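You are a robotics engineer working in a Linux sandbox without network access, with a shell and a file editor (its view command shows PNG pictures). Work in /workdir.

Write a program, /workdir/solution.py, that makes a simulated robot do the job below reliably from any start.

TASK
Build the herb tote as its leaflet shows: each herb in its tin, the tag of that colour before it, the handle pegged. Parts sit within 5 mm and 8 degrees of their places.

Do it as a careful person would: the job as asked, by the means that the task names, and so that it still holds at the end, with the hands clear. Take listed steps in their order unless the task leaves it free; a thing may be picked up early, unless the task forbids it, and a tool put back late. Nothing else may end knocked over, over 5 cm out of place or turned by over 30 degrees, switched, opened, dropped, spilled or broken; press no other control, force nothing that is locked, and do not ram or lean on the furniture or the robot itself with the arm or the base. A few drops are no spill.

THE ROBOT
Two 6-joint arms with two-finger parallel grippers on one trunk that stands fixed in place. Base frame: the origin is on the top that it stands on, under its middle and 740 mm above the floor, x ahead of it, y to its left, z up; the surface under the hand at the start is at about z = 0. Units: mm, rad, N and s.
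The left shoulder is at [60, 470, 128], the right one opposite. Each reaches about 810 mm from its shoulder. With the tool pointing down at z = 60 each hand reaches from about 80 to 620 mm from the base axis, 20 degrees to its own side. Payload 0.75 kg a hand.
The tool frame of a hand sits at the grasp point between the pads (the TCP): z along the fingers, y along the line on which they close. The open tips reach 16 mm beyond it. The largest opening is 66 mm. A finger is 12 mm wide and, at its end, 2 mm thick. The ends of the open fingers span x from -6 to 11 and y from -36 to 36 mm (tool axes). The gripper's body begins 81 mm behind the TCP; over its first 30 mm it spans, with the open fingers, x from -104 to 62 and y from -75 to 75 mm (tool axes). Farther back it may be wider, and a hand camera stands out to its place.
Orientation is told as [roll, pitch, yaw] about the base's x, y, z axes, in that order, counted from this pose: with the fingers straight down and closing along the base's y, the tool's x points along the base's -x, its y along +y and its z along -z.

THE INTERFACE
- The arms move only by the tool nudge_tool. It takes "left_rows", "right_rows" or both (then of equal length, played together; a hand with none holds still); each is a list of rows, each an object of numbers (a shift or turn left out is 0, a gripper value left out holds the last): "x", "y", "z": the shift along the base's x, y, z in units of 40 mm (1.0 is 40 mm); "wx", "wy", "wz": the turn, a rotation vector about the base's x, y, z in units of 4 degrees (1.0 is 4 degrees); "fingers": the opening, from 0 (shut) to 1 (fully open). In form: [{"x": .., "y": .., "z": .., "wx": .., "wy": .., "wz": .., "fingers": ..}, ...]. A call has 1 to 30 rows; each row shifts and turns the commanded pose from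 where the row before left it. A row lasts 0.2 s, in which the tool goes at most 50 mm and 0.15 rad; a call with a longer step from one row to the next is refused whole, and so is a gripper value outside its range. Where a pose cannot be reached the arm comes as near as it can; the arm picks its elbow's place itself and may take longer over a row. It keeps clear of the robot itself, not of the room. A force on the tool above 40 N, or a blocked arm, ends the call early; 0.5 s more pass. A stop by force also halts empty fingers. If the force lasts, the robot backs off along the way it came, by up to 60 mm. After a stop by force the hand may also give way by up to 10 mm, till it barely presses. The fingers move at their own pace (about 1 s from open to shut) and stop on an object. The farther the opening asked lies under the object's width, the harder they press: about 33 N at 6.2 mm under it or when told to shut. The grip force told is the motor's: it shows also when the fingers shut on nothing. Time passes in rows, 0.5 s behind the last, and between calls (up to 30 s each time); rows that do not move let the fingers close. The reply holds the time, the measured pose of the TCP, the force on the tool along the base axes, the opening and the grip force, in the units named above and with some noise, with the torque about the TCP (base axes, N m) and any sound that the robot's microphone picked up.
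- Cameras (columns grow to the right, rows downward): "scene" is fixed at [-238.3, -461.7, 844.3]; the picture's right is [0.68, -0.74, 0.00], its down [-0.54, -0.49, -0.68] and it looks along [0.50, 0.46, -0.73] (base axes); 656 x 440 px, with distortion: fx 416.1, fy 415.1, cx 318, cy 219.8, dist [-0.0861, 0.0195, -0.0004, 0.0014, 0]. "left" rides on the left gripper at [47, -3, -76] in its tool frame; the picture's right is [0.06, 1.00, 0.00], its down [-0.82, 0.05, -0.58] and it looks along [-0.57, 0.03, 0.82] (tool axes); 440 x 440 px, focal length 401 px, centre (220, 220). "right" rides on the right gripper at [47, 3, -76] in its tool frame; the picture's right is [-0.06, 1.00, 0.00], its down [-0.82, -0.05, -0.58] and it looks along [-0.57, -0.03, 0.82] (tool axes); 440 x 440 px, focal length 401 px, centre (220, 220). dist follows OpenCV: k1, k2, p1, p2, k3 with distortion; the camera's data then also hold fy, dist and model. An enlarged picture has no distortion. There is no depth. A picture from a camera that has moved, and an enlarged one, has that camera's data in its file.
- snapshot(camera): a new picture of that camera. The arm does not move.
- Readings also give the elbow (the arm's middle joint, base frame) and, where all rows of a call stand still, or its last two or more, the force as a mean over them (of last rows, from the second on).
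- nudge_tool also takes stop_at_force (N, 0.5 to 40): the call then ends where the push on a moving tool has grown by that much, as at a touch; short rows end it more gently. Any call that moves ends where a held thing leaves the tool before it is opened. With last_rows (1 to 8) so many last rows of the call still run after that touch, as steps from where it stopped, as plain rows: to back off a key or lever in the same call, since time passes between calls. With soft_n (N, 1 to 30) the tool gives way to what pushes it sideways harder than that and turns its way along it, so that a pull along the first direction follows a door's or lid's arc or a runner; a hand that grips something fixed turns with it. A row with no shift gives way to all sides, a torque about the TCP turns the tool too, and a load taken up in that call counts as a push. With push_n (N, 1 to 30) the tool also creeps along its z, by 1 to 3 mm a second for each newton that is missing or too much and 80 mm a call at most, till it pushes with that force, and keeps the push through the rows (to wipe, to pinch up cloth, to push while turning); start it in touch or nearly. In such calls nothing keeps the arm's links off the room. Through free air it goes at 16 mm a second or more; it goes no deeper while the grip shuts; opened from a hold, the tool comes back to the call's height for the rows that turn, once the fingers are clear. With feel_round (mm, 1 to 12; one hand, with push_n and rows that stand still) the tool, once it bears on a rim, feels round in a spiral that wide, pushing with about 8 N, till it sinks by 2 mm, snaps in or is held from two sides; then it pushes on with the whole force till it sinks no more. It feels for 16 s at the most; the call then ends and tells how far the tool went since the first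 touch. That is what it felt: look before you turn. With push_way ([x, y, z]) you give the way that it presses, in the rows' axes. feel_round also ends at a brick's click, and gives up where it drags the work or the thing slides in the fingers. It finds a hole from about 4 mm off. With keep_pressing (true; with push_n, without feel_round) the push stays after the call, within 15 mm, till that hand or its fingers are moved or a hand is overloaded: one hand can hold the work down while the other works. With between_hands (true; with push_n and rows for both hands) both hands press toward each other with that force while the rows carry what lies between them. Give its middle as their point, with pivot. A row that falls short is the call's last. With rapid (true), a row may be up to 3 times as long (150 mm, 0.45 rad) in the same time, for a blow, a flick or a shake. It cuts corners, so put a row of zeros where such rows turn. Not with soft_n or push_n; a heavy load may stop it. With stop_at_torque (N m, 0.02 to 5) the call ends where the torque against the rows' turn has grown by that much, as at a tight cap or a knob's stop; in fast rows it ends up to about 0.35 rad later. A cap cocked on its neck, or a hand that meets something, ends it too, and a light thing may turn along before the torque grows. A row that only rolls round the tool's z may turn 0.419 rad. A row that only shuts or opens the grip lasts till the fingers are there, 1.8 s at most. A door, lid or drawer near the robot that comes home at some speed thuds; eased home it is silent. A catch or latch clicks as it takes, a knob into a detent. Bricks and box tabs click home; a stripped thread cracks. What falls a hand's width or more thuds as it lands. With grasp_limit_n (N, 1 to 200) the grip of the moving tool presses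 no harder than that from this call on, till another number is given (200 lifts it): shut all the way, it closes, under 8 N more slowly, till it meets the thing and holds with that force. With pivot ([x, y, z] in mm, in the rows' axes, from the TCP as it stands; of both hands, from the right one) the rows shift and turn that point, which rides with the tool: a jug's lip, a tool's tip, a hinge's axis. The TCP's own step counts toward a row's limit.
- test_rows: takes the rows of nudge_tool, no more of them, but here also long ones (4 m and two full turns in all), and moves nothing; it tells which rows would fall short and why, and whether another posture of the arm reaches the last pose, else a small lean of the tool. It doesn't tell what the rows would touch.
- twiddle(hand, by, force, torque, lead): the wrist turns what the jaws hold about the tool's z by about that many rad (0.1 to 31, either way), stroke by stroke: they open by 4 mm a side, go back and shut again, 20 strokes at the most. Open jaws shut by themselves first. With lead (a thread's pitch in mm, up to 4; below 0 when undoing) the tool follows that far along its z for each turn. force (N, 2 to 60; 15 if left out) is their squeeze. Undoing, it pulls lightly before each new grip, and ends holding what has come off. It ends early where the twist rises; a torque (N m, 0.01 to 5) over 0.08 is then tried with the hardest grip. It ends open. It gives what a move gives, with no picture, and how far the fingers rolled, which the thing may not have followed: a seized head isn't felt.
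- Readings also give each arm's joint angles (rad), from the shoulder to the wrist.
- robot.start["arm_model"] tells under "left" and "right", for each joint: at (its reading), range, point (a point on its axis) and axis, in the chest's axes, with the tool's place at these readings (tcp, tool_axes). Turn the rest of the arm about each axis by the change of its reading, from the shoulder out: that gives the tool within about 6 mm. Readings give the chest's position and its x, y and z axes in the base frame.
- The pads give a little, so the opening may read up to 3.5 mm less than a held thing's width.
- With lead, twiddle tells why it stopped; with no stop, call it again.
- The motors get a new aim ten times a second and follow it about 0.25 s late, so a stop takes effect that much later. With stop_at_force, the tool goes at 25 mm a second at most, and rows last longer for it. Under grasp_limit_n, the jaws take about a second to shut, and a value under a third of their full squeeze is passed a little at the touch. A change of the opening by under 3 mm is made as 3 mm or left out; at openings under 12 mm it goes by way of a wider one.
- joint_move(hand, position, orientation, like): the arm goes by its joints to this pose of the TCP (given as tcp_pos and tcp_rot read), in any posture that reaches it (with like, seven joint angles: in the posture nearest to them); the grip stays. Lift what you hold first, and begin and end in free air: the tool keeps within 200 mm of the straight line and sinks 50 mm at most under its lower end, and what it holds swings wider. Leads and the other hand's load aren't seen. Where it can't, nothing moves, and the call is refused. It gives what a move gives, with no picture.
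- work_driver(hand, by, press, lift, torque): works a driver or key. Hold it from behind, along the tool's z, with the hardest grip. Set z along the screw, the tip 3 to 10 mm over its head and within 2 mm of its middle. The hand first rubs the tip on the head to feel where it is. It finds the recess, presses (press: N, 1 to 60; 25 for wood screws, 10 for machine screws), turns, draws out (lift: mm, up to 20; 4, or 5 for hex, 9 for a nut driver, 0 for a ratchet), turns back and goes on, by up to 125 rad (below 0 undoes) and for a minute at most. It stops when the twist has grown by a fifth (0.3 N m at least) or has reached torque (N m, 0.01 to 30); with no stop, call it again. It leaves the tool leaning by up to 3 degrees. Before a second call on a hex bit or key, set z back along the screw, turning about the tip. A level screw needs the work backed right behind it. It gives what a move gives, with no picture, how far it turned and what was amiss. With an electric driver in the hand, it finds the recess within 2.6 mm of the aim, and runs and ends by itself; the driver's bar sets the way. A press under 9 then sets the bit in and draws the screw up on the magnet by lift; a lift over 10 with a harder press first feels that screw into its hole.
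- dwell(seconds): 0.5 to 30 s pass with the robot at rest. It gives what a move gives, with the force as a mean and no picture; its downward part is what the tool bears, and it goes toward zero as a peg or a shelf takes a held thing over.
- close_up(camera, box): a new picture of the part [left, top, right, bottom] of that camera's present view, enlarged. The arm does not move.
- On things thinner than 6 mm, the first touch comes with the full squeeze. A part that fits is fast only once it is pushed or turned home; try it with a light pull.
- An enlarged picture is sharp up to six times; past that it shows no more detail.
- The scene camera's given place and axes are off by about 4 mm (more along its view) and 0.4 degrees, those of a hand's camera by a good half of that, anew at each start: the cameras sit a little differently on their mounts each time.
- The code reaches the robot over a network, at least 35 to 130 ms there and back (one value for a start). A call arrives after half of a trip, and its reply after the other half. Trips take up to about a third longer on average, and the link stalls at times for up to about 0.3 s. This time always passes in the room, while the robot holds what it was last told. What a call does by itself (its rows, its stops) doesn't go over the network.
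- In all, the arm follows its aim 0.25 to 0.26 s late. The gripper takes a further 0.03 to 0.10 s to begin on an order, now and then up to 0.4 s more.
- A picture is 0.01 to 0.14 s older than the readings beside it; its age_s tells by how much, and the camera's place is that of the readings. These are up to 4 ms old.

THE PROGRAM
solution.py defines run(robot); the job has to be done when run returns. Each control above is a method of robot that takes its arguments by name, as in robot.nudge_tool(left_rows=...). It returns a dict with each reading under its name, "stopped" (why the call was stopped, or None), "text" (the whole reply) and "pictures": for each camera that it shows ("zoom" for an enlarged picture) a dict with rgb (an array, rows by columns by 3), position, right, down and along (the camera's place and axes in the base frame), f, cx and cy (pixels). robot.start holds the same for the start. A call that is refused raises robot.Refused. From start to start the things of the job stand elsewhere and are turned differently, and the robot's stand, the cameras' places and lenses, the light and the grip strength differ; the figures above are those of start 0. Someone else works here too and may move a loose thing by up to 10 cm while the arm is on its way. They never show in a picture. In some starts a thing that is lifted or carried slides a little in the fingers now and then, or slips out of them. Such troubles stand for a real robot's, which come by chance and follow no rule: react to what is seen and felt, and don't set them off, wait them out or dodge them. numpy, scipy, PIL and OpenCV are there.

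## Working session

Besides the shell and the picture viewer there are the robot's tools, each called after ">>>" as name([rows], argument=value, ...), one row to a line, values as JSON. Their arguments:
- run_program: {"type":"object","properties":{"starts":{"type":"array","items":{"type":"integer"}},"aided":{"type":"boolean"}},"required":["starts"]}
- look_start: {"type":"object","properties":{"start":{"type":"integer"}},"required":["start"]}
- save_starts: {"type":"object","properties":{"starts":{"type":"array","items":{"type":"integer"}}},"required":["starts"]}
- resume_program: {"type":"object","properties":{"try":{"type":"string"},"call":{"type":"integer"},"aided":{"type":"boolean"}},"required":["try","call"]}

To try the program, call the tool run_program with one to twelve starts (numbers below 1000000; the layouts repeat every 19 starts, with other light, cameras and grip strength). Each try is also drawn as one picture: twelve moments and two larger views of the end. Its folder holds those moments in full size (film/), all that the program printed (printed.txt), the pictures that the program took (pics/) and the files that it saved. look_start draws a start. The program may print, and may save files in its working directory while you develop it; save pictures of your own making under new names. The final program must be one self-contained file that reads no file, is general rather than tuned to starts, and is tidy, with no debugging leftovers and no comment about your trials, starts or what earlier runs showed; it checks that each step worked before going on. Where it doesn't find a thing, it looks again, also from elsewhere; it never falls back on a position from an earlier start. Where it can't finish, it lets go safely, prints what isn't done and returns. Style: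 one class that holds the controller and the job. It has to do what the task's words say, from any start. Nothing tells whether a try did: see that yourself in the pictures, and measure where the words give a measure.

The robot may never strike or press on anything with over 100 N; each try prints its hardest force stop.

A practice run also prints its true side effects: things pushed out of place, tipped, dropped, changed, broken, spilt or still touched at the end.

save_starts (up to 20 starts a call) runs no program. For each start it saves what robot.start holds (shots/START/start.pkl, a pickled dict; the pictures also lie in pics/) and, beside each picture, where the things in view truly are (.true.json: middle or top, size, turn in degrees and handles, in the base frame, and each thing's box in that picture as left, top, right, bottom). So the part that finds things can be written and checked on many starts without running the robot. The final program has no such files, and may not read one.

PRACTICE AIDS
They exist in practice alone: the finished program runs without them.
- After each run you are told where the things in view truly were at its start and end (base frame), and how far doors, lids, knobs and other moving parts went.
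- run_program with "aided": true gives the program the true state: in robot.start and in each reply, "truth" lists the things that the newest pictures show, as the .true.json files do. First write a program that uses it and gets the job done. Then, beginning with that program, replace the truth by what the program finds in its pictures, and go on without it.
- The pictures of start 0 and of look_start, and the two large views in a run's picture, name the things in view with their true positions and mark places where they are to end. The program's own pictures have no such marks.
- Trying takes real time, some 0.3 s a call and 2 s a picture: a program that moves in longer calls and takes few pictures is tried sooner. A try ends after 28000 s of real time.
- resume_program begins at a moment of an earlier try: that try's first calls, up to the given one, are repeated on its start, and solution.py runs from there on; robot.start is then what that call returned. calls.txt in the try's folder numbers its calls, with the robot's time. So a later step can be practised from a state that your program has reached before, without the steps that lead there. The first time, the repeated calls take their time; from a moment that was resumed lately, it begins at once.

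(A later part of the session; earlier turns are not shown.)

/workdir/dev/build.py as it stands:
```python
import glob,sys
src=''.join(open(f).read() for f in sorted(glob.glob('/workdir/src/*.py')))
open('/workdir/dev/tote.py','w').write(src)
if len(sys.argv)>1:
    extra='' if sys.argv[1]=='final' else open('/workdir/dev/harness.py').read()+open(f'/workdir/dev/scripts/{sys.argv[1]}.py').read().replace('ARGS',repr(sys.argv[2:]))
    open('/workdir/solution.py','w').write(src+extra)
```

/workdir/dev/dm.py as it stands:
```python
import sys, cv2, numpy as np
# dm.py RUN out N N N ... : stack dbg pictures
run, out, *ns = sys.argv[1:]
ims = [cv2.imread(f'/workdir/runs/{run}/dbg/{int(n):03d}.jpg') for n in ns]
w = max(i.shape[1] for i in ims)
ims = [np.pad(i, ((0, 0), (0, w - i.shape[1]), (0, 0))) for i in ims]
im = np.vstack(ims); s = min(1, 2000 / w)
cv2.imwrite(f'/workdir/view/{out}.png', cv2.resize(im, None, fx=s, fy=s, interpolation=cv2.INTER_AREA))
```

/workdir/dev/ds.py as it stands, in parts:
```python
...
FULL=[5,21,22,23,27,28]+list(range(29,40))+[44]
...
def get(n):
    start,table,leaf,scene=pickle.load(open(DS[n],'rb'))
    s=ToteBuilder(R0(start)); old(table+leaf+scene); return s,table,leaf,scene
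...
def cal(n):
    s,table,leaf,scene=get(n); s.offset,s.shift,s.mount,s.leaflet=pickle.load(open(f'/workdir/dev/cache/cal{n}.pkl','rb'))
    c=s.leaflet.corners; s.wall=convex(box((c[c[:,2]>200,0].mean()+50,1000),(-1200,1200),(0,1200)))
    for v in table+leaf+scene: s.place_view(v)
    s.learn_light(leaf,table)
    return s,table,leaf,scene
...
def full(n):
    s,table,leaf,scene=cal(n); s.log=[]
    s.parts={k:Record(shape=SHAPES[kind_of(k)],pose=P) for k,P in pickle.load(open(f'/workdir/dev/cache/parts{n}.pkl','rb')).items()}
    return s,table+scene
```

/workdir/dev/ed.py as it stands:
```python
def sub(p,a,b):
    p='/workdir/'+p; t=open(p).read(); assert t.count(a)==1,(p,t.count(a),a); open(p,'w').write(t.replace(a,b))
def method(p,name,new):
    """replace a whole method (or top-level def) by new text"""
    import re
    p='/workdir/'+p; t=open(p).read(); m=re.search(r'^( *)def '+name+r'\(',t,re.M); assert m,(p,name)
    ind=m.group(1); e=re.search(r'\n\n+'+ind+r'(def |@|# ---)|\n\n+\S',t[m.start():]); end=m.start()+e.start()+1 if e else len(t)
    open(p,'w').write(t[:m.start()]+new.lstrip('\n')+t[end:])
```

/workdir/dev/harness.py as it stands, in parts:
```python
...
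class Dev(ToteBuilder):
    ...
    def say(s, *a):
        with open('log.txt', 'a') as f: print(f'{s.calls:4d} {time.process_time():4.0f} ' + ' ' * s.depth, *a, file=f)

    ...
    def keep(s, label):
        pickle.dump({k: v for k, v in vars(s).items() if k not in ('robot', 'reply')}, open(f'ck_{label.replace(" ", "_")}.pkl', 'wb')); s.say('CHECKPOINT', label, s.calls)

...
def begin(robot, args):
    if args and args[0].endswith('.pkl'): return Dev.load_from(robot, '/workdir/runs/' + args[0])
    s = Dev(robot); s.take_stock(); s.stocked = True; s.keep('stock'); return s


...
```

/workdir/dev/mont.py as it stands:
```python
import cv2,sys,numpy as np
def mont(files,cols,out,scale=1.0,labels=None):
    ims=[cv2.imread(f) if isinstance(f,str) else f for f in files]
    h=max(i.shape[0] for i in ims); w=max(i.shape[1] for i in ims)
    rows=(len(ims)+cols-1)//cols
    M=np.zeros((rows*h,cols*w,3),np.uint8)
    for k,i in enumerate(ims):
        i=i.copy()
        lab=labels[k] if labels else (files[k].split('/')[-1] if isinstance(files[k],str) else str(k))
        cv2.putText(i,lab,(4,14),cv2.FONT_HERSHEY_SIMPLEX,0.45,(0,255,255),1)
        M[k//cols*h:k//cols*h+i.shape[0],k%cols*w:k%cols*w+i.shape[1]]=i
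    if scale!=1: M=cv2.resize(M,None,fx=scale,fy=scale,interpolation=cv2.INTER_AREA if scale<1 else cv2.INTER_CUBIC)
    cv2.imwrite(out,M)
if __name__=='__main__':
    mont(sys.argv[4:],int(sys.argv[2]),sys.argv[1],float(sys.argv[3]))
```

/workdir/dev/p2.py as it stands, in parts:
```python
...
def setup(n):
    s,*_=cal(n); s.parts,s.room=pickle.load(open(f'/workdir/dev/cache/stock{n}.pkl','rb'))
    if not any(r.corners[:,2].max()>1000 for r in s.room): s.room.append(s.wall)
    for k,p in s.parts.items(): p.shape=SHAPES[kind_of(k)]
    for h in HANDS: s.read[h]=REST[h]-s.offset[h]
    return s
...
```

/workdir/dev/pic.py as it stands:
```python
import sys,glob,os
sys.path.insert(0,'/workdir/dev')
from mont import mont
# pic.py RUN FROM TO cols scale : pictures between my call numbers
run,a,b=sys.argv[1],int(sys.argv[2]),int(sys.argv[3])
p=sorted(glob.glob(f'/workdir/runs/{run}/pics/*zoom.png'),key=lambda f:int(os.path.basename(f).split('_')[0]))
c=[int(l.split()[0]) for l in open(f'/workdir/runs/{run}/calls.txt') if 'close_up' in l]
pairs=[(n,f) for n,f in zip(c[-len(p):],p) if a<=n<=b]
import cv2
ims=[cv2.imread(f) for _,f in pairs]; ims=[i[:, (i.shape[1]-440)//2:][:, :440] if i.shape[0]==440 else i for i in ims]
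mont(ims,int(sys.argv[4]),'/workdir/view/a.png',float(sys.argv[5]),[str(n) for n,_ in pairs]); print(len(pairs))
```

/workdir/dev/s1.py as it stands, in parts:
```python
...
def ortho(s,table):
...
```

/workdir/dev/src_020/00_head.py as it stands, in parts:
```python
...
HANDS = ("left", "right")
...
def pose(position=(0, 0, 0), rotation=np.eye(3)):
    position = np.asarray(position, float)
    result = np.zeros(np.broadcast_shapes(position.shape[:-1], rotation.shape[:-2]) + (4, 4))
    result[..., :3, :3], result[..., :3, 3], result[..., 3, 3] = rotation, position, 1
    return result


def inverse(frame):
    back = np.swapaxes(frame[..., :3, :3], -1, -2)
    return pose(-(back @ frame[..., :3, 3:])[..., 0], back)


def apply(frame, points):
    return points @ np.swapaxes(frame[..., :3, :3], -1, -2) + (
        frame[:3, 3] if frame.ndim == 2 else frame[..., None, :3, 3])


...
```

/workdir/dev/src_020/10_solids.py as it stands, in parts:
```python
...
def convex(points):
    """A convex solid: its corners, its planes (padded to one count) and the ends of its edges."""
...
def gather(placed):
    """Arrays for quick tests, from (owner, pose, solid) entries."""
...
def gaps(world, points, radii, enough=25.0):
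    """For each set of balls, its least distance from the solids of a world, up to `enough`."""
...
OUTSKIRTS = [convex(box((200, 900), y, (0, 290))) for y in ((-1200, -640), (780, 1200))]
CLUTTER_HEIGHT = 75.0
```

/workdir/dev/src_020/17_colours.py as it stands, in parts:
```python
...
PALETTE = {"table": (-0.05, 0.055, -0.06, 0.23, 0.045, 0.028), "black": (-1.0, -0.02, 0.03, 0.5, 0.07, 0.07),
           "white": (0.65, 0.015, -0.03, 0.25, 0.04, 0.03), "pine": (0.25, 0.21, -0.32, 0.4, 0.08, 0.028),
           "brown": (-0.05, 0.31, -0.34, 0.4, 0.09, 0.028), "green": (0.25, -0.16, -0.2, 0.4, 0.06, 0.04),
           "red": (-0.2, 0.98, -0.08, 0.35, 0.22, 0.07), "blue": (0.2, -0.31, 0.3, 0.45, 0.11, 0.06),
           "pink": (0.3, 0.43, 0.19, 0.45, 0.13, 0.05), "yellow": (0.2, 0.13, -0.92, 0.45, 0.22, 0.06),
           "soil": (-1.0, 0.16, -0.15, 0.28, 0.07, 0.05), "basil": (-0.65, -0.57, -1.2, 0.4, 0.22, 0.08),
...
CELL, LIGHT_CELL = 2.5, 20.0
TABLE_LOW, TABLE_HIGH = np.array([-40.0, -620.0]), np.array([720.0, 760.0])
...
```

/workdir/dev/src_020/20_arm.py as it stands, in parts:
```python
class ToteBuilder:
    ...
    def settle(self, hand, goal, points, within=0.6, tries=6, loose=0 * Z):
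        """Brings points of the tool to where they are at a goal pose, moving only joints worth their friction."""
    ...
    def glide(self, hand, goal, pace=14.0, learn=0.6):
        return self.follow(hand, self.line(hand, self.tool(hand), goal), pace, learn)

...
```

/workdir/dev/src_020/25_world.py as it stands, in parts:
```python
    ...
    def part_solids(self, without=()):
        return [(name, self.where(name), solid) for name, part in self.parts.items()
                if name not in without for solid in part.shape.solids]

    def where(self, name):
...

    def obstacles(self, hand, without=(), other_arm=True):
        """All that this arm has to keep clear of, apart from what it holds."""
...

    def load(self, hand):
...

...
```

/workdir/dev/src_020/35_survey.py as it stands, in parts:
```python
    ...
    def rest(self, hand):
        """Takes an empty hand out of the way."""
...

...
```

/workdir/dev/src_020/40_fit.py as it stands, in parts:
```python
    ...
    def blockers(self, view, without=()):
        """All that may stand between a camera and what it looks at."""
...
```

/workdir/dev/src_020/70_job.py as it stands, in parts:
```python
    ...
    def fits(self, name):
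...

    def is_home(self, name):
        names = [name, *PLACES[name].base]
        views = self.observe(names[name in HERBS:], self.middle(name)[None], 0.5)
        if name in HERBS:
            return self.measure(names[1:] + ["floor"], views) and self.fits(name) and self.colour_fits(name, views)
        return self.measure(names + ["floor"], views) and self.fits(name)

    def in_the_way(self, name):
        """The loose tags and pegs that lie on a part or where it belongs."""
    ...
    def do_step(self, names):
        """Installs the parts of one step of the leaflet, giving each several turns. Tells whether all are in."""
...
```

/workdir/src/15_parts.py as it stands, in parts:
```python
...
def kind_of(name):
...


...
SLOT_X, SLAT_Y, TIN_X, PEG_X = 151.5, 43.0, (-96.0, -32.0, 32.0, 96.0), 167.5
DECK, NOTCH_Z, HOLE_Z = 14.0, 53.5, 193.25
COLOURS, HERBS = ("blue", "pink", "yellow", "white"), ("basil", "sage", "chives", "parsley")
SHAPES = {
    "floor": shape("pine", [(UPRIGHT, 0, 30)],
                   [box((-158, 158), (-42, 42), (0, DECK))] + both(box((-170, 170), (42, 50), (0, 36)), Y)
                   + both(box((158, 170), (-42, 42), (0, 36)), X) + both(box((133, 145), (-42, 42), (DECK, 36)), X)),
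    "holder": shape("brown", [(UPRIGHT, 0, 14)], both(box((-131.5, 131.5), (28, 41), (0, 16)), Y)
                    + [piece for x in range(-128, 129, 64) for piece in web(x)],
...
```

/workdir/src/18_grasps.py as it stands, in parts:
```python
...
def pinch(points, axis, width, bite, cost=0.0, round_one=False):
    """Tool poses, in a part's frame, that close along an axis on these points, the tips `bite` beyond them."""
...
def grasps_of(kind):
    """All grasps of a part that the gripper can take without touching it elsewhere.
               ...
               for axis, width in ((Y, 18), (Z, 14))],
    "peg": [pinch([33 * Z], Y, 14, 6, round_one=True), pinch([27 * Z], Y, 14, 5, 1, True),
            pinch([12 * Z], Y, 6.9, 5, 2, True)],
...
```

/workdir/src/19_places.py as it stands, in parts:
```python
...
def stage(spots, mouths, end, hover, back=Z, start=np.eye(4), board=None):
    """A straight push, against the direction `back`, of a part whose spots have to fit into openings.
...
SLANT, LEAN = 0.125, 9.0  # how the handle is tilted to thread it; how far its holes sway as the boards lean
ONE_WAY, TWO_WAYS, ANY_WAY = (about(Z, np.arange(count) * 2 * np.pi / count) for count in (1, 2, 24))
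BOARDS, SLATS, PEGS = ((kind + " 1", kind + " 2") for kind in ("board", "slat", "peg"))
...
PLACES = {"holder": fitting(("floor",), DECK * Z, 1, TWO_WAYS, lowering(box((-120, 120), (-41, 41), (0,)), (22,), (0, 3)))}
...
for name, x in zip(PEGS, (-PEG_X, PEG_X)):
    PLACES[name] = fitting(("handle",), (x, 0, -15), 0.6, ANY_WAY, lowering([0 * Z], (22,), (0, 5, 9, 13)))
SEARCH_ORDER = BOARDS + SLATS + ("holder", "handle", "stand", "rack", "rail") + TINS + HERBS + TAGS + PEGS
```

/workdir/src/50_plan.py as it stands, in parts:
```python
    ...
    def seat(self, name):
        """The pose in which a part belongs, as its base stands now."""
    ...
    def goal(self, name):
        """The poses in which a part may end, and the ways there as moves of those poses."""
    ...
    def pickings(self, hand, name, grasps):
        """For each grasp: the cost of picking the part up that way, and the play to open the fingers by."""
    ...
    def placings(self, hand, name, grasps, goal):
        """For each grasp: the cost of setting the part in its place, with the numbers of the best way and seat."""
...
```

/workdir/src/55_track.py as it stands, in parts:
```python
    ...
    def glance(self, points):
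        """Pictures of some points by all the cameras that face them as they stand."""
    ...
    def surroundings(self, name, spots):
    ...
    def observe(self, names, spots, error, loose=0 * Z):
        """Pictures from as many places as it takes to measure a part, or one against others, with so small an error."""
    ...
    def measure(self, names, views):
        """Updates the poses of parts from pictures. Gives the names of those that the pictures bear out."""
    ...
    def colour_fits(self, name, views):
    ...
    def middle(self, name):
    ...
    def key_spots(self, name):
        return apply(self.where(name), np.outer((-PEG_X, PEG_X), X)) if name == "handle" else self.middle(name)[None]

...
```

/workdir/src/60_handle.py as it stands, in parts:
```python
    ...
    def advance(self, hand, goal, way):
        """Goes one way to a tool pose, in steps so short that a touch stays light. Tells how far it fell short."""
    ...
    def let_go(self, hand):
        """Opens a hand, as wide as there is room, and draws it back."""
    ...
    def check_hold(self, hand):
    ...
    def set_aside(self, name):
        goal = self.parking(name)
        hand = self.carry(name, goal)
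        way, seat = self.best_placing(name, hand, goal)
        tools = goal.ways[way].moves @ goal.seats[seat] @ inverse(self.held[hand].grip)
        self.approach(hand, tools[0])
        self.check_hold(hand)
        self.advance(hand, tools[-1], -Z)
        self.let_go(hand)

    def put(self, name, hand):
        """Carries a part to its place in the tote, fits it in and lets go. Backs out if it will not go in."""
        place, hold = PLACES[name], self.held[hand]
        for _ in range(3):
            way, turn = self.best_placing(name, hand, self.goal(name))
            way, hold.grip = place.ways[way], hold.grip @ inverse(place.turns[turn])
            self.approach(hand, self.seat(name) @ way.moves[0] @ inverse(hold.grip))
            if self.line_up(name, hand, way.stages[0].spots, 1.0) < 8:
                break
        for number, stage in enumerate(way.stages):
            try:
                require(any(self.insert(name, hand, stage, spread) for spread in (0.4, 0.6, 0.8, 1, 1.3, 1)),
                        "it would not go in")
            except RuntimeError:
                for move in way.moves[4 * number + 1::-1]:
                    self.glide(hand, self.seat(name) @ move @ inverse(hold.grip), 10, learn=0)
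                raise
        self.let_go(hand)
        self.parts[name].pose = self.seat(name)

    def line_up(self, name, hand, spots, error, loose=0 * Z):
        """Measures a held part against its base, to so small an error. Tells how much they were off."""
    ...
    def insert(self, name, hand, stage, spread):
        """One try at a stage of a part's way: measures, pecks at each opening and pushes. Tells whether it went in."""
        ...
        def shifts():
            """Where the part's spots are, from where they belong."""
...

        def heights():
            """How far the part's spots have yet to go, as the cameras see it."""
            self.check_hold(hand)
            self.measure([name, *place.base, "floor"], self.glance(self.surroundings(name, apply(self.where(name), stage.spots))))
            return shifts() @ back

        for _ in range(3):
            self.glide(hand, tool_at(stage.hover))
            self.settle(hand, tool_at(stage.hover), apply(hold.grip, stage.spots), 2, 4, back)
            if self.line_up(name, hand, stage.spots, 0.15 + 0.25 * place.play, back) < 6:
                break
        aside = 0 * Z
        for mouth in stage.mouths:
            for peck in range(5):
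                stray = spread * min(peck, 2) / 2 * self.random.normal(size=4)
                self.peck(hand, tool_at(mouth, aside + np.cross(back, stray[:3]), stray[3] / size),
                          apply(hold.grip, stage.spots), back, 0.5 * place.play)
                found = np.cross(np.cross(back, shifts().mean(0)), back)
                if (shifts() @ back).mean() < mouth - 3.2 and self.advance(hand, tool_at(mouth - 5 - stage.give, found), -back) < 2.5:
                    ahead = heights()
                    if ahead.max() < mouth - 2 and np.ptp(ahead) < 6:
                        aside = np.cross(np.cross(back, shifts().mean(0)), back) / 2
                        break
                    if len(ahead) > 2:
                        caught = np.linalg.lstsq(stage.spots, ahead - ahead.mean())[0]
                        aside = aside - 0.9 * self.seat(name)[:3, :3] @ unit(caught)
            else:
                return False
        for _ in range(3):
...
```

```bash
cd /workdir; cat > /tmp/e2.py <<'E'
import sys; sys.path.insert(0,'/workdir/dev')
from ed import *
sub('src/60_handle.py','''        def heights():
            """How far the part's spots have yet to go, as the cameras see it."""
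            self.check_hold(hand)
            self.measure([name, *place.base, "floor"], self.glance(self.surroundings(name, apply(self.where(name), stage.spots))))
            return shifts() @ back
''','''        def heights(board=None):
            """How far the part's spots have yet to go, as the cameras see it; against a board, as that leans now."""
            self.check_hold(hand)
            views = self.glance(self.surroundings(name, apply(self.where(name), stage.spots)))
            seen = self.measure([name, *place.base, "floor"], views)
            sway = 0 if board is None else self.lean(board) * (self.seat(name)[:3, 0] @ back) if board in seen else -99
            return shifts() @ back - sway
''')
sub('src/60_handle.py','''        aside = 0 * Z
''','''        aside, give, stand = 0 * Z, LEAN * bool(stage.board), self.seat(name)[:3, 3]
''')
sub('src/60_handle.py','''                if (shifts() @ back).mean() < mouth - 3.2 and self.advance(hand, tool_at(mouth - 5 - stage.give, found), -back) < 2.5:
                    ahead = heights()
''','''                if ((shifts() @ back).mean() < mouth - 3.2
                        and self.advance(hand, tool_at(mouth - 5 - give, found), -back) < 2.5 + give):
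                    ahead = heights(stage.board)
''')
sub('src/60_handle.py','''        for _ in range(3):
            short, ahead = self.advance(hand, tool_at(stage.end - 1, aside), -back), heights()
            if ahead.max() < stage.end + 2.5 or short > 4:
                break
''','''        for distance in [*(np.arange(mouth - 35, stage.end + 10, -25) if stage.board else ()), *[stage.end - 1] * 3]:
            short, ahead = self.advance(hand, tool_at(distance, aside), -back), heights()
            if ahead.max() < stage.end + 2.5 or short > 4 or np.linalg.norm(self.seat(name)[:3, 3] - stand) > 12:
                break
''')
sub('src/60_handle.py','''                raise
        self.let_go(hand)
        self.parts[name].pose = self.seat(name)
''','''                raise
        if name == "handle":
            self.shuffle(hand)
        self.let_go(hand)
        if name != "handle":
            self.parts[name].pose = self.seat(name)
''')
open('/workdir/src/60_handle.py','a').write('''
    # ---------------------------------------------------------------- the handle between its boards

    def lean(self, board):
        """How far an end board's hole is, along the tote, from where it would be upright."""
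        return apply(inverse(self.seat("handle")) @ self.where(board), HOLE_Z * Z)[0] - PLACES[board].at[0]

    def unevenness(self):
        """How far each end of the handle is from standing out of its board as it should."""
        shift = apply(inverse(self.seat("handle")), self.middle("handle"))[0]
        return shift - np.array([self.lean(board) for board in BOARDS])

    def shuffle(self, hand):
        """Works the threaded handle to and fro in ever shorter strokes, which leaves the boards upright and it centred."""
        def tool_at(shift):
            return self.seat("handle") @ pose((shift, 0, 1.25)) @ inverse(self.held[hand].grip)

        for _ in range(3):
            self.line_up("handle", hand, PEG_HOLES, 0.5)
            for shift in STROKES if np.abs(self.unevenness()).max() > 1.2 else ():
                self.glide(hand, tool_at(shift), 8, learn=0)
            self.settle(hand, tool_at(0), apply(self.held[hand].grip, PEG_HOLES), 1.0, 3)
            if np.abs(self.unevenness()).max() <= 1.2:
                break
''')
sub('src/19_places.py','''ONE_WAY, TWO_WAYS''','''PEG_HOLES, STROKES = np.outer((-PEG_X, PEG_X), X), (14, -13, 12, -11, 10, -9, 8, -6, 3, 0)
ONE_WAY, TWO_WAYS''')
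sub('src/55_track.py','np.outer((-PEG_X, PEG_X), X)','PEG_HOLES')
method('src/70_job.py','is_home','''
    def is_home(self, name):
        names = [name, *PLACES[name].base]
        views = self.observe(names[name in HERBS:], self.key_spots(name), 0.5)
        if name in HERBS:
            return names[1] in self.measure(names[1:] + ["floor"], views) and self.fits(name) and self.colour_fits(name, views)
        return name in self.measure(names + ["floor"], views) and self.fits(name)
''')
E
python3 /tmp/e2.py; cat > dev/scripts/h.py <<'E'


def state(s, hand, tag):
    h = apply(inverse(s.seat('handle')), s.middle('handle'))
    ends = apply(inverse(s.seat('handle')) @ s.where('handle'), PEG_HOLES); ends = ends[np.argsort(ends[:, 0])]
    F = np.array(s.reply.get(hand + '_contact_force', [0, 0, 0])) if hand else 0
    s.say('STATE', tag, f'h {h[0]:.1f} lean', np.array([s.lean(b) for b in BOARDS]), 'ends', ends[:, 1:].ravel(), 'floor', s.where('floor')[:2, 3])


def shuffle(s, hand):
    tool_at = lambda x: s.seat("handle") @ pose((x, 0, 1.25)) @ inverse(s.held[hand].grip)
    s.keep('threaded')
    s.line_up("handle", hand, PEG_HOLES, 0.5); state(s, hand, 'first')
    for x in STROKES:
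        s.glide(hand, tool_at(x), 8, learn=0)
        s.line_up("handle", hand, PEG_HOLES, 0.7); state(s, hand, x)
Dev.shuffle = shuffle


def run(robot):
    args = ARGS
    try:
        s = begin(robot, args)
        for names in (BOARDS, SLATS, ('handle',), PEGS):
            if not s.do_step(names): break
            if names[0] in ('handle', 'peg 1'): s.is_home('handle'); state(s, None, 'after ' + names[0])
        for hand in HANDS: s.rest(hand)
        print('left:', [n for n in BOARDS + SLATS + ('handle',) + PEGS if n not in s.built][:3], s.calls)
    except SystemError: print('gave up', s.calls)
    except Exception: print(traceback.format_exc()[-500:])
E
python3 dev/build.py; cd dev; (OMP_NUM_THREADS=1 ONLY=peg,handle,tag timeout 550 python3 p2.py 0 > /tmp/p0.txt 2>&1 &  OMP_NUM_THREADS=1 ONLY=peg,handle,tag timeout 550 python3 p2.py 1 > /tmp/p1.txt 2>&1; wait); cat /tmp/p0.txt /tmp/p1.txt | sort -n
```

```text
 5   4a    3a    7b    7b    1a    3a   None  route max 0.2 sum 1 detour 1.1 1.5
21   7b    7b    7b    7b    1a    5a   None  route max 0.1 sum 1 detour 1.0 1.2
22   7b    7b    7b   None   1a    5a   None  route max 0.1 sum 1 detour 1.1 2.3
23   8b    2a    8b   15b    1a    4a   None  route max 0.2 sum 1 detour 1.2 1.9
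27   8b    6b    6b    3a    1a    3a   None  route max 0.1 sum 1 detour 1.1 1.3
28  13c   13c   16c    2a   None   3a    6a   route max 0.1 sum 1 detour 1.1 1.9
29   4a    8b    6b    7b    1a    4a   None  route max 0.1 sum 1 detour 1.1 1.8
30  None   7b    7b    7b    1a    3a   None  route max 0.1 sum 1 detour 1.1 1.8
31  15b    7b    8b    7b    1a    3a   None  route max 0.1 sum 1 detour 1.0 1.3
32  10b    6b    7b   None   1a    3a   None  route max 0.1 sum 1 detour 1.1 1.9
33   5a   13b    8b    6b    1a    3a   10a   route max 0.2 sum 1 detour 1.1 1.3
34   5a    9b    6b    7b    3a    3a   None  route max 0.1 sum 1 detour 1.1 2.4
35  16c   13c    2a    3a    1a    4a    6a   route max 0.2 sum 1 detour 1.1 1.5
36   7b    7b    8b    7b    2a    3a   None  route max 0.1 sum 1 detour 1.0 1.6
37   8b    9b    8b    4a    1a    3a   None  route max 0.2 sum 1 detour 1.0 1.6
38    -    9b   None   7b    8b    2a    3a   None  route max 0.1 sum 1 detour 1.1 1.6
39   2a   None  11b    7b    1a    3a   None  route max 0.2 sum 1 detour 1.1 1.9
44   8b    3a    3a    7b    1a    3a   None  route max 0.1 sum 1 detour 1.1 1.5
```

```bash
cd /workdir/dev
cat > q1.py <<'E'
from p2 import *
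for n in FULL:
    s=setup(n)
    for name in PLACES:
        if name in PEGS: break
        s.parts[name]=Record(shape=SHAPES[kind_of(name)],pose=s.seat(name)); s.built.append(name)
    g=grasps_of('peg'); row=''
    for name in PEGS:
        G=s.goal(name)
        row+=f" peg{s.middle(name)[:2].round().astype(int)} "+'/'.join(f"{s.pickings(h,name,g)[0].min():.0f}" for h in HANDS)+f" hole{s.seat(name)[:2,3].round().astype(int)} "+'/'.join(f"{s.placings(h,name,g,G)[0].min():.0f}" for h in HANDS)+' |'
    print(n,row)
E
OMP_NUM_THREADS=1 python3 q1.py
```

```text
5  peg[499 313] 1/inf hole[313 271] 3/inf | peg[437 573] 1/inf hole[295 -63] inf/3 |
21  peg[363 141] 1/inf hole[287 166] 3/inf | peg[494 201] 1/inf hole[ 286 -169] inf/3 |
22  peg[670 260] 1/inf hole[306 156] 3/inf | peg[681 323] 1/inf hole[ 167 -149] inf/3 |
23  peg[190 285] 1/inf hole[255 225] 3/inf | peg[544 537] 1/inf hole[ 289 -108] inf/3 |
27  peg[172 245] 1/inf hole[103 155] 3/inf | peg[576 233] 1/inf hole[ 278 -131] inf/3 |
28  peg[337 693] 1/inf hole[266 346] 3/inf | peg[112 351] 1/inf hole[262  11] 5/3 |
29  peg[286 206] 1/inf hole[282 169] 3/inf | peg[608 301] 1/inf hole[ 283 -166] inf/3 |
30  peg[431 519] 1/inf hole[297 215] 3/inf | peg[481 533] 1/inf hole[ 293 -120] inf/3 |
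31  peg[274 482] 1/inf hole[111 164] 3/inf | peg[579 261] 1/inf hole[ 300 -112] inf/3 |
32  peg[342  92] 1/1 hole[195 159] 3/inf | peg[415 493] 1/inf hole[ 188 -176] inf/3 |
33  peg[479 575] 1/inf hole[279 267] 3/inf | peg[475 542] 2/inf hole[279 -68] 8/3 |
34  peg[204 286] 1/inf hole[236 216] 3/inf | peg[539 347] 1/inf hole[ 234 -119] inf/3 |
35  peg[570 423] 1/inf hole[282 370] 3/inf | peg[622 405] 1/inf hole[285  35] 4/3 |
36  peg[444 205] 1/inf hole[313 183] 3/inf | peg[362 502] 1/inf hole[ 291 -151] inf/3 |
37  peg[340 100] 1/1 hole[167 175] 3/inf | peg[557 258] 1/inf hole[ 216 -156] inf/3 |
38  peg[555 413] 1/inf hole[260 229] 3/inf | peg[ 55 314] 1/inf hole[ 245 -106] inf/3 |
39  peg[518 365] 1/inf hole[233 222] 3/inf | peg[521 324] 1/inf hole[ 253 -113] inf/3 |
44  peg[198  17] 1/1 hole[292 173] 3/inf | peg[462 466] 1/inf hole[ 291 -162] inf/3 |
```

```bash
cd /workdir; python3 - <<'E'
import sys; sys.path.insert(0,'/workdir/dev')
from ed import *
sub('src/18_grasps.py','''pinch([27 * Z], Y, 14, 5, 1, True),''','''pinch([34.5 * Z], Y, 14, 4, 1, True), pinch([26 * Z], Y, 14, 5, 1, True),''')
sub('src/19_places.py','(0, 5, 9, 13)','(0, 5, 10, 14)')
E
python3 dev/build.py; cd dev; OMP_NUM_THREADS=1 python3 q1.py | sed -E 's/.*\| peg/peg/'; OMP_NUM_THREADS=1 ONLY="peg 2" python3 p2.py 5 21 22 32 37 44 | grep peg
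```

```text
peg[437 573] 1/inf hole[295 -63] 5/2 |
peg[494 201] 1/inf hole[ 286 -169] 17/2 |
peg[681 323] 1/inf hole[ 167 -149] 10/2 |
peg[544 537] 1/inf hole[ 289 -108] 5/2 |
peg[576 233] 1/inf hole[ 278 -131] 6/2 |
peg[112 351] 1/inf hole[262  11] 4/2 |
peg[608 301] 1/inf hole[ 283 -166] 17/2 |
peg[481 533] 1/inf hole[ 293 -120] 6/2 |
peg[579 261] 1/inf hole[ 300 -112] 6/2 |
peg[415 493] 1/inf hole[ 188 -176] 17/2 |
peg[475 542] 2/inf hole[279 -68] 5/2 |
peg[539 347] 1/inf hole[ 234 -119] 5/2 |
peg[622 405] 1/inf hole[285  35] 4/2 |
peg[362 502] 1/inf hole[ 291 -151] 17/2 |
peg[557 258] 1/inf hole[ 216 -156] 7/2 |
peg[ 55 314] 1/inf hole[ 245 -106] 5/2 |
peg[521 324] 1/inf hole[ 253 -113] 5/2 |
peg[462 466] 1/inf hole[ 291 -162] 17/2 |
5 peg 2      1.0s (5.9, '', np.int64(3), ['l w14 at[-1,-1,36] t45'])
21 peg 2      1.5s None
22 peg 2      1.1s (10.3, '', np.int64(3), ['l w14 at[-1,1,36] t45'])
32 peg 2      1.3s (18.3, '', np.int64(3), ['l w14 at[0,-2,36] t60'])
37 peg 2      1.3s (8.1, '', np.int64(3), ['l w14 at[0,1,36] t45'])
44 peg 2      1.3s (19.2, '', np.int64(3), ['l w14 at[-1,-2,36] t60'])
```

```bash
cd /workdir/dev; cat > q2.py <<'E'
from p2 import *
# why is there no plan: NAME N
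for spec in sys.argv[1:]:
    target,n=spec.split(':'); s=setup(int(n))
    for name in PLACES:
        if name==target: break
        s.parts[name]=Record(shape=SHAPES[kind_of(name)],pose=s.seat(name)); s.built.append(name)
    g=grasps_of(kind_of(name)); G=s.goal(name); P=s.where(name)
    near=sorted((round(float(gaps(gather([e for e in s.part_solids() if e[0]==o]),apply(P,SHAPES[kind_of(name)].dots),0,99))),o) for o in s.parts if o!=name)[:3]
    room=gaps(gather([(0,np.eye(4),r) for r in s.room]),apply(P,SHAPES[kind_of(name)].dots),0,99)
    pk={h:s.pickings(h,name,g)[0] for h in HANDS}; pl={h:s.placings(h,name,g,G)[0] for h in HANDS}
    print(spec,s.middle(name).round(),'up',P[2,:3].round(2),near,'room',round(float(room)),'pick',[(round(pk[h].min(),1),int(np.isfinite(pk[h]).sum())) for h in HANDS],'put',[(round(pl[h].min(),1),int(np.isfinite(pl[h]).sum())) for h in HANDS], 'seat', s.seat(name)[:2,3].round())
E
OMP_NUM_THREADS=1 python3 q2.py "white tag:22" "blue tag:30" "white tag:32" "pink tag:38" "pink tag:39" "handle:28" "holder:37" "yellow tin:35" "slat 1:44" "blue tag:31" "white tag:23" 2>&1 | sed 's/np.float64//g'
```

```text
white tag:22 [461. 505.  14.] up [ 0.01 -0.75 -0.67] [(48, 'stand'), (61, 'rail'), (99, 'basil')] room 2 pick [((inf), 0), ((inf), 0)] put [((1.3), 18), ((1.2), 15)] seat [153. -64.]
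blue tag:30 [349. 557.  12.] up [ 0.   -0.75 -0.66] [(23, 'rail'), (68, 'peg 1'), (99, 'basil')] room 11 pick [((inf), 0), ((inf), 0)] put [((1.1), 38), ((3.4), 11)] seat [248. 144.]
white tag:32 [464. 520.  17.] up [ 0.01 -0.75 -0.66] [(25, 'peg 2'), (40, 'stand'), (78, 'rail')] room -19 pick [((inf), 0), ((inf), 0)] put [((2.6), 4), ((1.1), 24)] seat [ 141. -104.]
pink tag:38 [345. 571.   9.] up [ 0.02 -0.75 -0.66] [(39, 'rail'), (67, 'stand'), (99, 'basil')] room -26 pick [((inf), 0), ((inf), 0)] put [((1.1), 42), ((2.2), 5)] seat [206.  96.]
pink tag:39 [400. 568.  12.] up [ 0.   -0.75 -0.67] [(68, 'stand'), (69, 'rail'), (99, 'basil')] room -14 pick [((inf), 0), ((inf), 0)] put [((1.1), 31), ((1.8), 14)] seat [193.  84.]
handle:28 [518. 153.  20.] up [0.   0.01 1.  ] [(2, 'rack'), (99, 'basil'), (99, 'blue tag')] room 12 pick [((inf), 0), ((inf), 0)] put [((0.2), 284), ((1.2), 16)] seat [264. 179.]
holder:37 [239. 371.   6.] up [-0.  0.  1.] [(1, 'white tag'), (3, 'yellow tag'), (15, 'pink tag')] room 17 pick [((inf), 0), ((inf), 0)] put [((1.3), 24), ((1.3), 24)] seat [192.   9.]
yellow tin:35 [ 513. -158.   40.] up [-0.    0.01  1.  ] [(60, 'chives'), (64, 'basil'), (99, 'blue tag')] room 64 pick [((inf), 0), ((0.7), 158)] put [((0.2), 384), ((inf), 0)] seat [284. 170.]
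slat 1:44 [390.   2.  22.] up [-0.   -0.01  1.  ] [(-2, 'rack'), (32, 'slat 2'), (35, 'board 1')] room 99 pick [((inf), 0), ((inf), 0)] put [((11.7), 14), ((22.2), 4)] seat [335.   5.]
blue tag:31 [430. 481.  13.] up [-0.01 -0.77 -0.64] [(26, 'stand'), (31, 'rail'), (94, 'yellow tag')] room 19 pick [((8.5), 3), ((inf), 0)] put [((1.3), 17), ((1.3), 21)] seat [111.  78.]
white tag:23 [622. 346.  11.] up [ 0.   -0.76 -0.65] [(99, 'basil'), (99, 'blue tag'), (99, 'blue tin')] room 2 pick [((8.5), 2), ((inf), 0)] put [((1.2), 19), ((1.2), 22)] seat [233. -42.]
```

```bash
cd /workdir/dev; cat ds.py | head -40; cat s2.py | head -30
```

```text
import sys,glob,pickle,json,time; sys.path.insert(0,'/workdir/dev')
from tote import *
from mont import mont
DS={int(d.split('start')[1].split('/')[0]):d for d in sorted(glob.glob('/workdir/runs/01[1-3]_start*/survey.pkl'))}
FULL=[5,21,22,23,27,28]+list(range(29,40))+[44]
class R0:
    def __init__(s,start): s.start=start
def old(V):
    for v in V:
        if v is not None and not hasattr(v,'told'): v.told={h:ToteBuilder.links(Record(shoulder=SHOULDER),h,v.read[h])[-1] for h in HANDS}
        if v is not None: v.size=np.array(v.rgb.shape[1::-1])
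def get(n):
    start,table,leaf,scene=pickle.load(open(DS[n],'rb'))
    s=ToteBuilder(R0(start)); old(table+leaf+scene); return s,table,leaf,scene
def truth(n):
    T={}
    for f in glob.glob(f'/workdir/shots/{n%19}/pics/*.true.json'):
        for t in json.load(open(f))['things']: T[t['name']]=t
    return T
def bgr(v): return np.ascontiguousarray(v.rgb[...,::-1])
def cal(n):
    s,table,leaf,scene=get(n); s.offset,s.shift,s.mount,s.leaflet=pickle.load(open(f'/workdir/dev/cache/cal{n}.pkl','rb'))
    c=s.leaflet.corners; s.wall=convex(box((c[c[:,2]>200,0].mean()+50,1000),(-1200,1200),(0,1200)))
    for v in table+leaf+scene: s.place_view(v)
    s.learn_light(leaf,table)
    return s,table,leaf,scene
np.set_printoptions(precision=2,suppress=True,linewidth=220)
NAMES={'pine tote floor':'floor','four-hole tin holder':'holder','green end board':'board','pine slat':'slat','tote handle':'handle','red wooden peg':'peg','basil plug':'basil','purple sage plug':'sage','chive plug':'chives'}
def things(n):
    out=[]
    for f in sorted(glob.glob(f'/workdir/shots/{n%19}/pics/*.true.json')):
        for t in json.load(open(f))['things']:
            if not any(o['name']==t['name'] and o['centre']==t['centre'] for o in out): out.append(t)
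    for t in out:
        t['kind']=NAMES.get(t['name'],t['name'].replace(' herb','').replace(' plug',''))
        if t['kind'] in SHAPES: R=about(Z,np.radians(t['yaw'])); t['pose']=pose(np.array(t['centre'])-R@SHAPES[t['kind']].middle,R)
    return out
def body(name,model,P,sig):
    return Record(name=name,model=model,pose=P,pivot=apply(P,model.middle[None])[0],doubt=np.diag(np.array(sig,float)))
def draw(res,k,scale=1,crop=True):
from ds import *
from s1 import ortho
def stock(n):
    s,table,leaf,scene=cal(n); V=table+scene; t=time.time(); miss=[]
    s.locate_floor(V)
    for name in SEARCH_ORDER:
        carried = {"stand": "board", "rack": "slat"}.get(name)
        spots = [s.middle(other) for other in s.parts if kind_of(other) == carried]
        if not s.find(name, V, np.mean(spots, 0) if spots else None, 50): miss.append(name)
    s.room=[s.leaflet,s.wall]+OUTSKIRTS; B=s.strangers(V); s.room+=B
    im=ortho(s,table)
    for b in B: cv2.polylines(im,[cv2.convexHull(np.int32(np.c_[760-b.corners[:,1],730-b.corners[:,0]]/1.5))],True,(0,0,255),2)
    cv2.imwrite(f'/tmp/o{n}.png',im)
    old=pickle.load(open(f'/workdir/dev/cache/parts{n}.pkl','rb'))
    far=[k for k in s.parts if k in old and min(np.linalg.norm(s.middle(k)-apply(P,s.parts[k].shape.middle)) for j,P in old.items() if kind_of(j)==kind_of(k))>7]
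    pickle.dump((s.parts,s.room),open(f'/workdir/dev/cache/stock{n}.pkl','wb'))
    print(n,round(time.time()-t),'missing',miss,'differ',far,[b.corners.mean(0)[:2].round().astype(int).tolist() for b in B if -450<b.corners[:,1].mean()<640],flush=True)
if __name__=='__main__':
  for n in FULL[int(sys.argv[1])::2] if int(sys.argv[1])<2 else map(int,sys.argv[1:]): stock(n)
```

```bash
cd /workdir/dev; (OMP_NUM_THREADS=1 timeout 570 python3 s2.py 0 > /tmp/p0.txt 2>&1 &  OMP_NUM_THREADS=1 timeout 570 python3 s2.py 1 > /tmp/p1.txt 2>&1; wait); cat /tmp/p0.txt /tmp/p1.txt | sort -n; python3 - <<'E'
import cv2,sys
sys.path.insert(0,'/workdir/dev')
from mont import mont
ns=[22,32,38,39,30,23]
mont([cv2.imread(f'/tmp/o{n}.png')[:,:560] for n in ns],3,'/workdir/view/a.png',1.15,[str(n) for n in ns])
E
```

```text
5 32 missing [] differ [] []
21 32 missing [] differ [] []
22 32 missing [] differ ['basil'] [[578, 584], [680, 589], [578, 609], [698, 632]]
23 32 missing [] differ [] []
27 31 missing [] differ [] []
28 33 missing [] differ [] [[501, -388]]
29 29 missing [] differ [] []
30 29 missing [] differ [] []
31 28 missing [] differ [] []
32 28 missing [] differ [] [[565, 620], [678, 624]]
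33 26 missing [] differ [] []
34 25 missing [] differ ['yellow tag'] [[626, 636]]
35 28 missing [] differ [] [[505, -385]]
36 26 missing [] differ [] [[660, 590], [575, 581]]
37 29 missing [] differ [] []
38 31 missing ['white tin'] differ [] []
39 27 missing [] differ [] [[-32, -114]]
44 27 missing [] differ [] []
```

View /workdir/view/a.png

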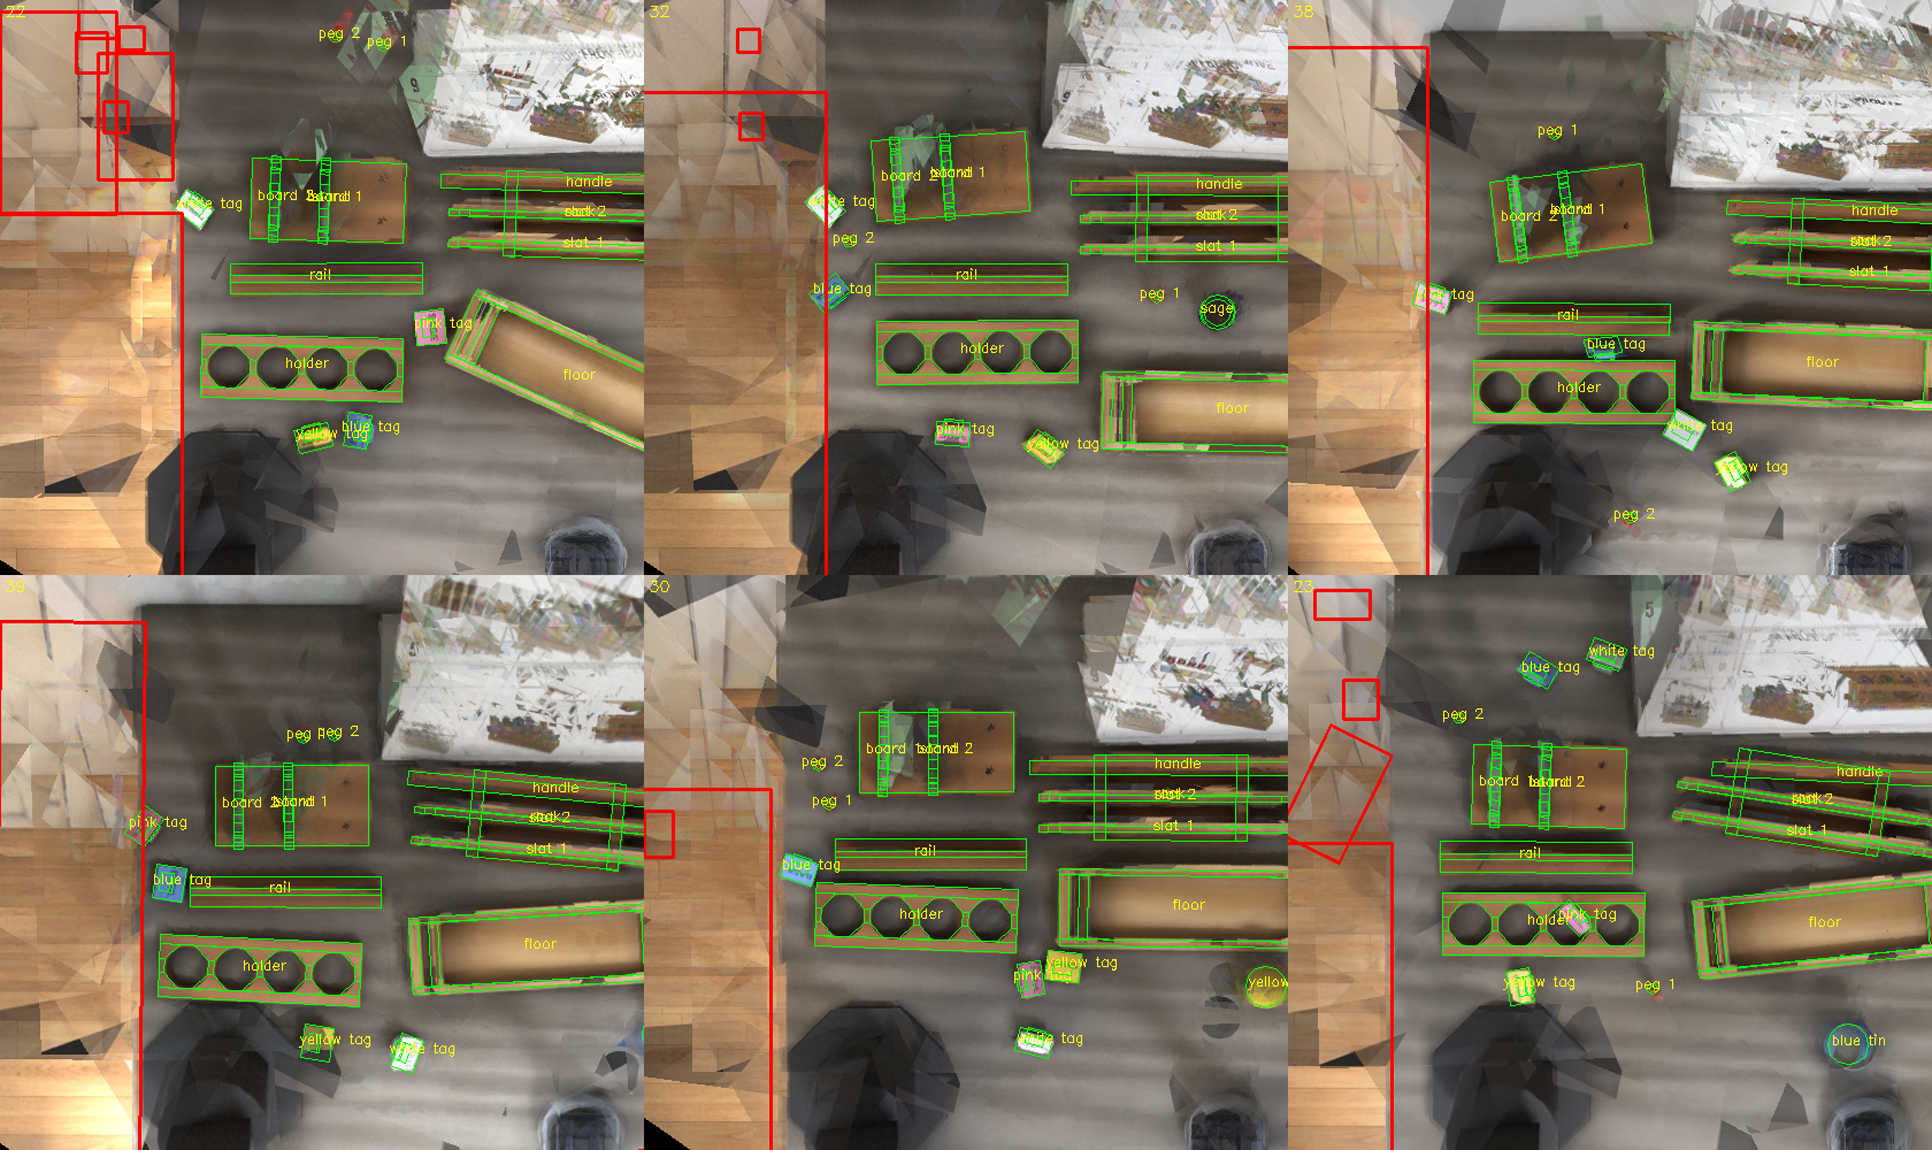

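```bash
cd /workdir; python3 - <<'E'
import sys; sys.path.insert(0,'/workdir/dev')
from ed import *
method('src/45_find.py','strangers','''
    def strangers(self, views):
        """Boxes round the things that are no part of the kit. What has little table round it lies beyond the edge."""
        worlds, known = [self.blockers(view) for view in views], self.obstacles("left", other_arm=False)
        known.planes[known.high[:, 2] <= 0, :, 3] = 1e6
        votes = self.votes(views, worlds, [*PALETTE, None][2:], 12, TABLE_LOW, TABLE_HIGH)
        bare, solid = self.votes(views, worlds, ["table"], 12, TABLE_LOW, TABLE_HIGH), votes > 0.6
        spots = TABLE_LOW + CELL * np.argwhere(solid)[:, ::-1]
        solid[solid] = gaps(known, np.c_[spots, np.full(len(spots), 12)][:, None], 0, 30) > 25
        count, blobs = cv2.connectedComponents(cv2.morphologyEx(np.uint8(solid), cv2.MORPH_OPEN, np.ones((8, 8))))
        boxes = []
        for number in range(1, count):
            away = CELL * cv2.distanceTransform(np.uint8(blobs != number), cv2.DIST_L2, 3)
            if number not in blobs[-1] and bare[(away > 20) & (away < 60)].mean() > 0.35:
                middle, size, angle = cv2.minAreaRect(np.float32(np.argwhere(blobs == number)[:, ::-1]))
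                corners = TABLE_LOW + CELL * cv2.boxPoints((middle, np.add(size, 4), angle))
                boxes.append(convex(np.vstack([np.c_[corners, np.full(4, z)] for z in (0, CLUTTER_HEIGHT)])))
        return boxes
''')
E
python3 dev/build.py; cd dev; cat > s3.py <<'E'
from ds import *
from s1 import ortho
for n in FULL[int(sys.argv[1])::2]:
    s,table,leaf,scene=cal(n); s.parts,_=pickle.load(open(f'/workdir/dev/cache/stock{n}.pkl','rb')); V=table+scene
    s.room=[s.leaflet,s.wall]+OUTSKIRTS; B=s.strangers(V); s.room+=B
    im=ortho(s,table)
    for b in B: cv2.polylines(im,[cv2.convexHull(np.int32(np.c_[760-b.corners[:,1],730-b.corners[:,0]]/1.5))],True,(0,0,255),2)
    cv2.imwrite(f'/tmp/o{n}.png',im); pickle.dump((s.parts,s.room),open(f'/workdir/dev/cache/stock{n}.pkl','wb'))
    print(n,[b.corners.mean(0)[:2].round().astype(int).tolist() for b in B])
E
(OMP_NUM_THREADS=1 python3 s3.py 0 > /tmp/p0.txt 2>&1 &  OMP_NUM_THREADS=1 python3 s3.py 1 > /tmp/p1.txt 2>&1; wait); cat /tmp/p0.txt /tmp/p1.txt | sort -n; python3 - <<'E'
import cv2,sys
sys.path.insert(0,'/workdir/dev')
from mont import mont
ns=[28,35,38,44,22,34]
mont([cv2.imread(f'/tmp/o{n}.png') for n in ns],2,'/workdir/view/a.png',1.05,[str(n) for n in ns])
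E
```

```text
5 [[331, -543], [501, -574], [502, -489], [551, 690], [404, 649], [376, 705]]
21 [[331, -590], [502, -586], [371, 658]]
22 [[334, -589], [505, -585], [576, 581]]
23 [[324, -538], [496, -574], [495, -484], [472, 662], [568, 665], [690, 689], [509, 696]]
27 [[324, -592], [491, -589], [525, 735]]
28 [[415, -600], [645, -599], [330, -482], [500, -559], [510, -470], [500, -388], [574, 741], [664, 742]]
29 [[332, -588], [504, -584]]
30 [[331, -565], [502, -538], [685, 686]]
31 [[329, -591], [496, -588]]
32 [[331, -591], [500, -588]]
33 [[330, -541], [511, -584], [500, -490], [678, 706], [559, 731]]
34 [[279, -565], [449, -540], [626, 636]]
35 [[570, -600], [652, -595], [335, -479], [504, -556], [514, -471], [505, -385], [295, 745]]
36 [[331, -589], [501, -585], [658, 589], [575, 581]]
37 [[325, -589], [495, -585]]
38 [[278, -565], [446, -539], [-35, -112]]
39 [[282, -564], [451, -536], [196, -515], [-32, -111]]
44 [[330, -590], [501, -585]]
```

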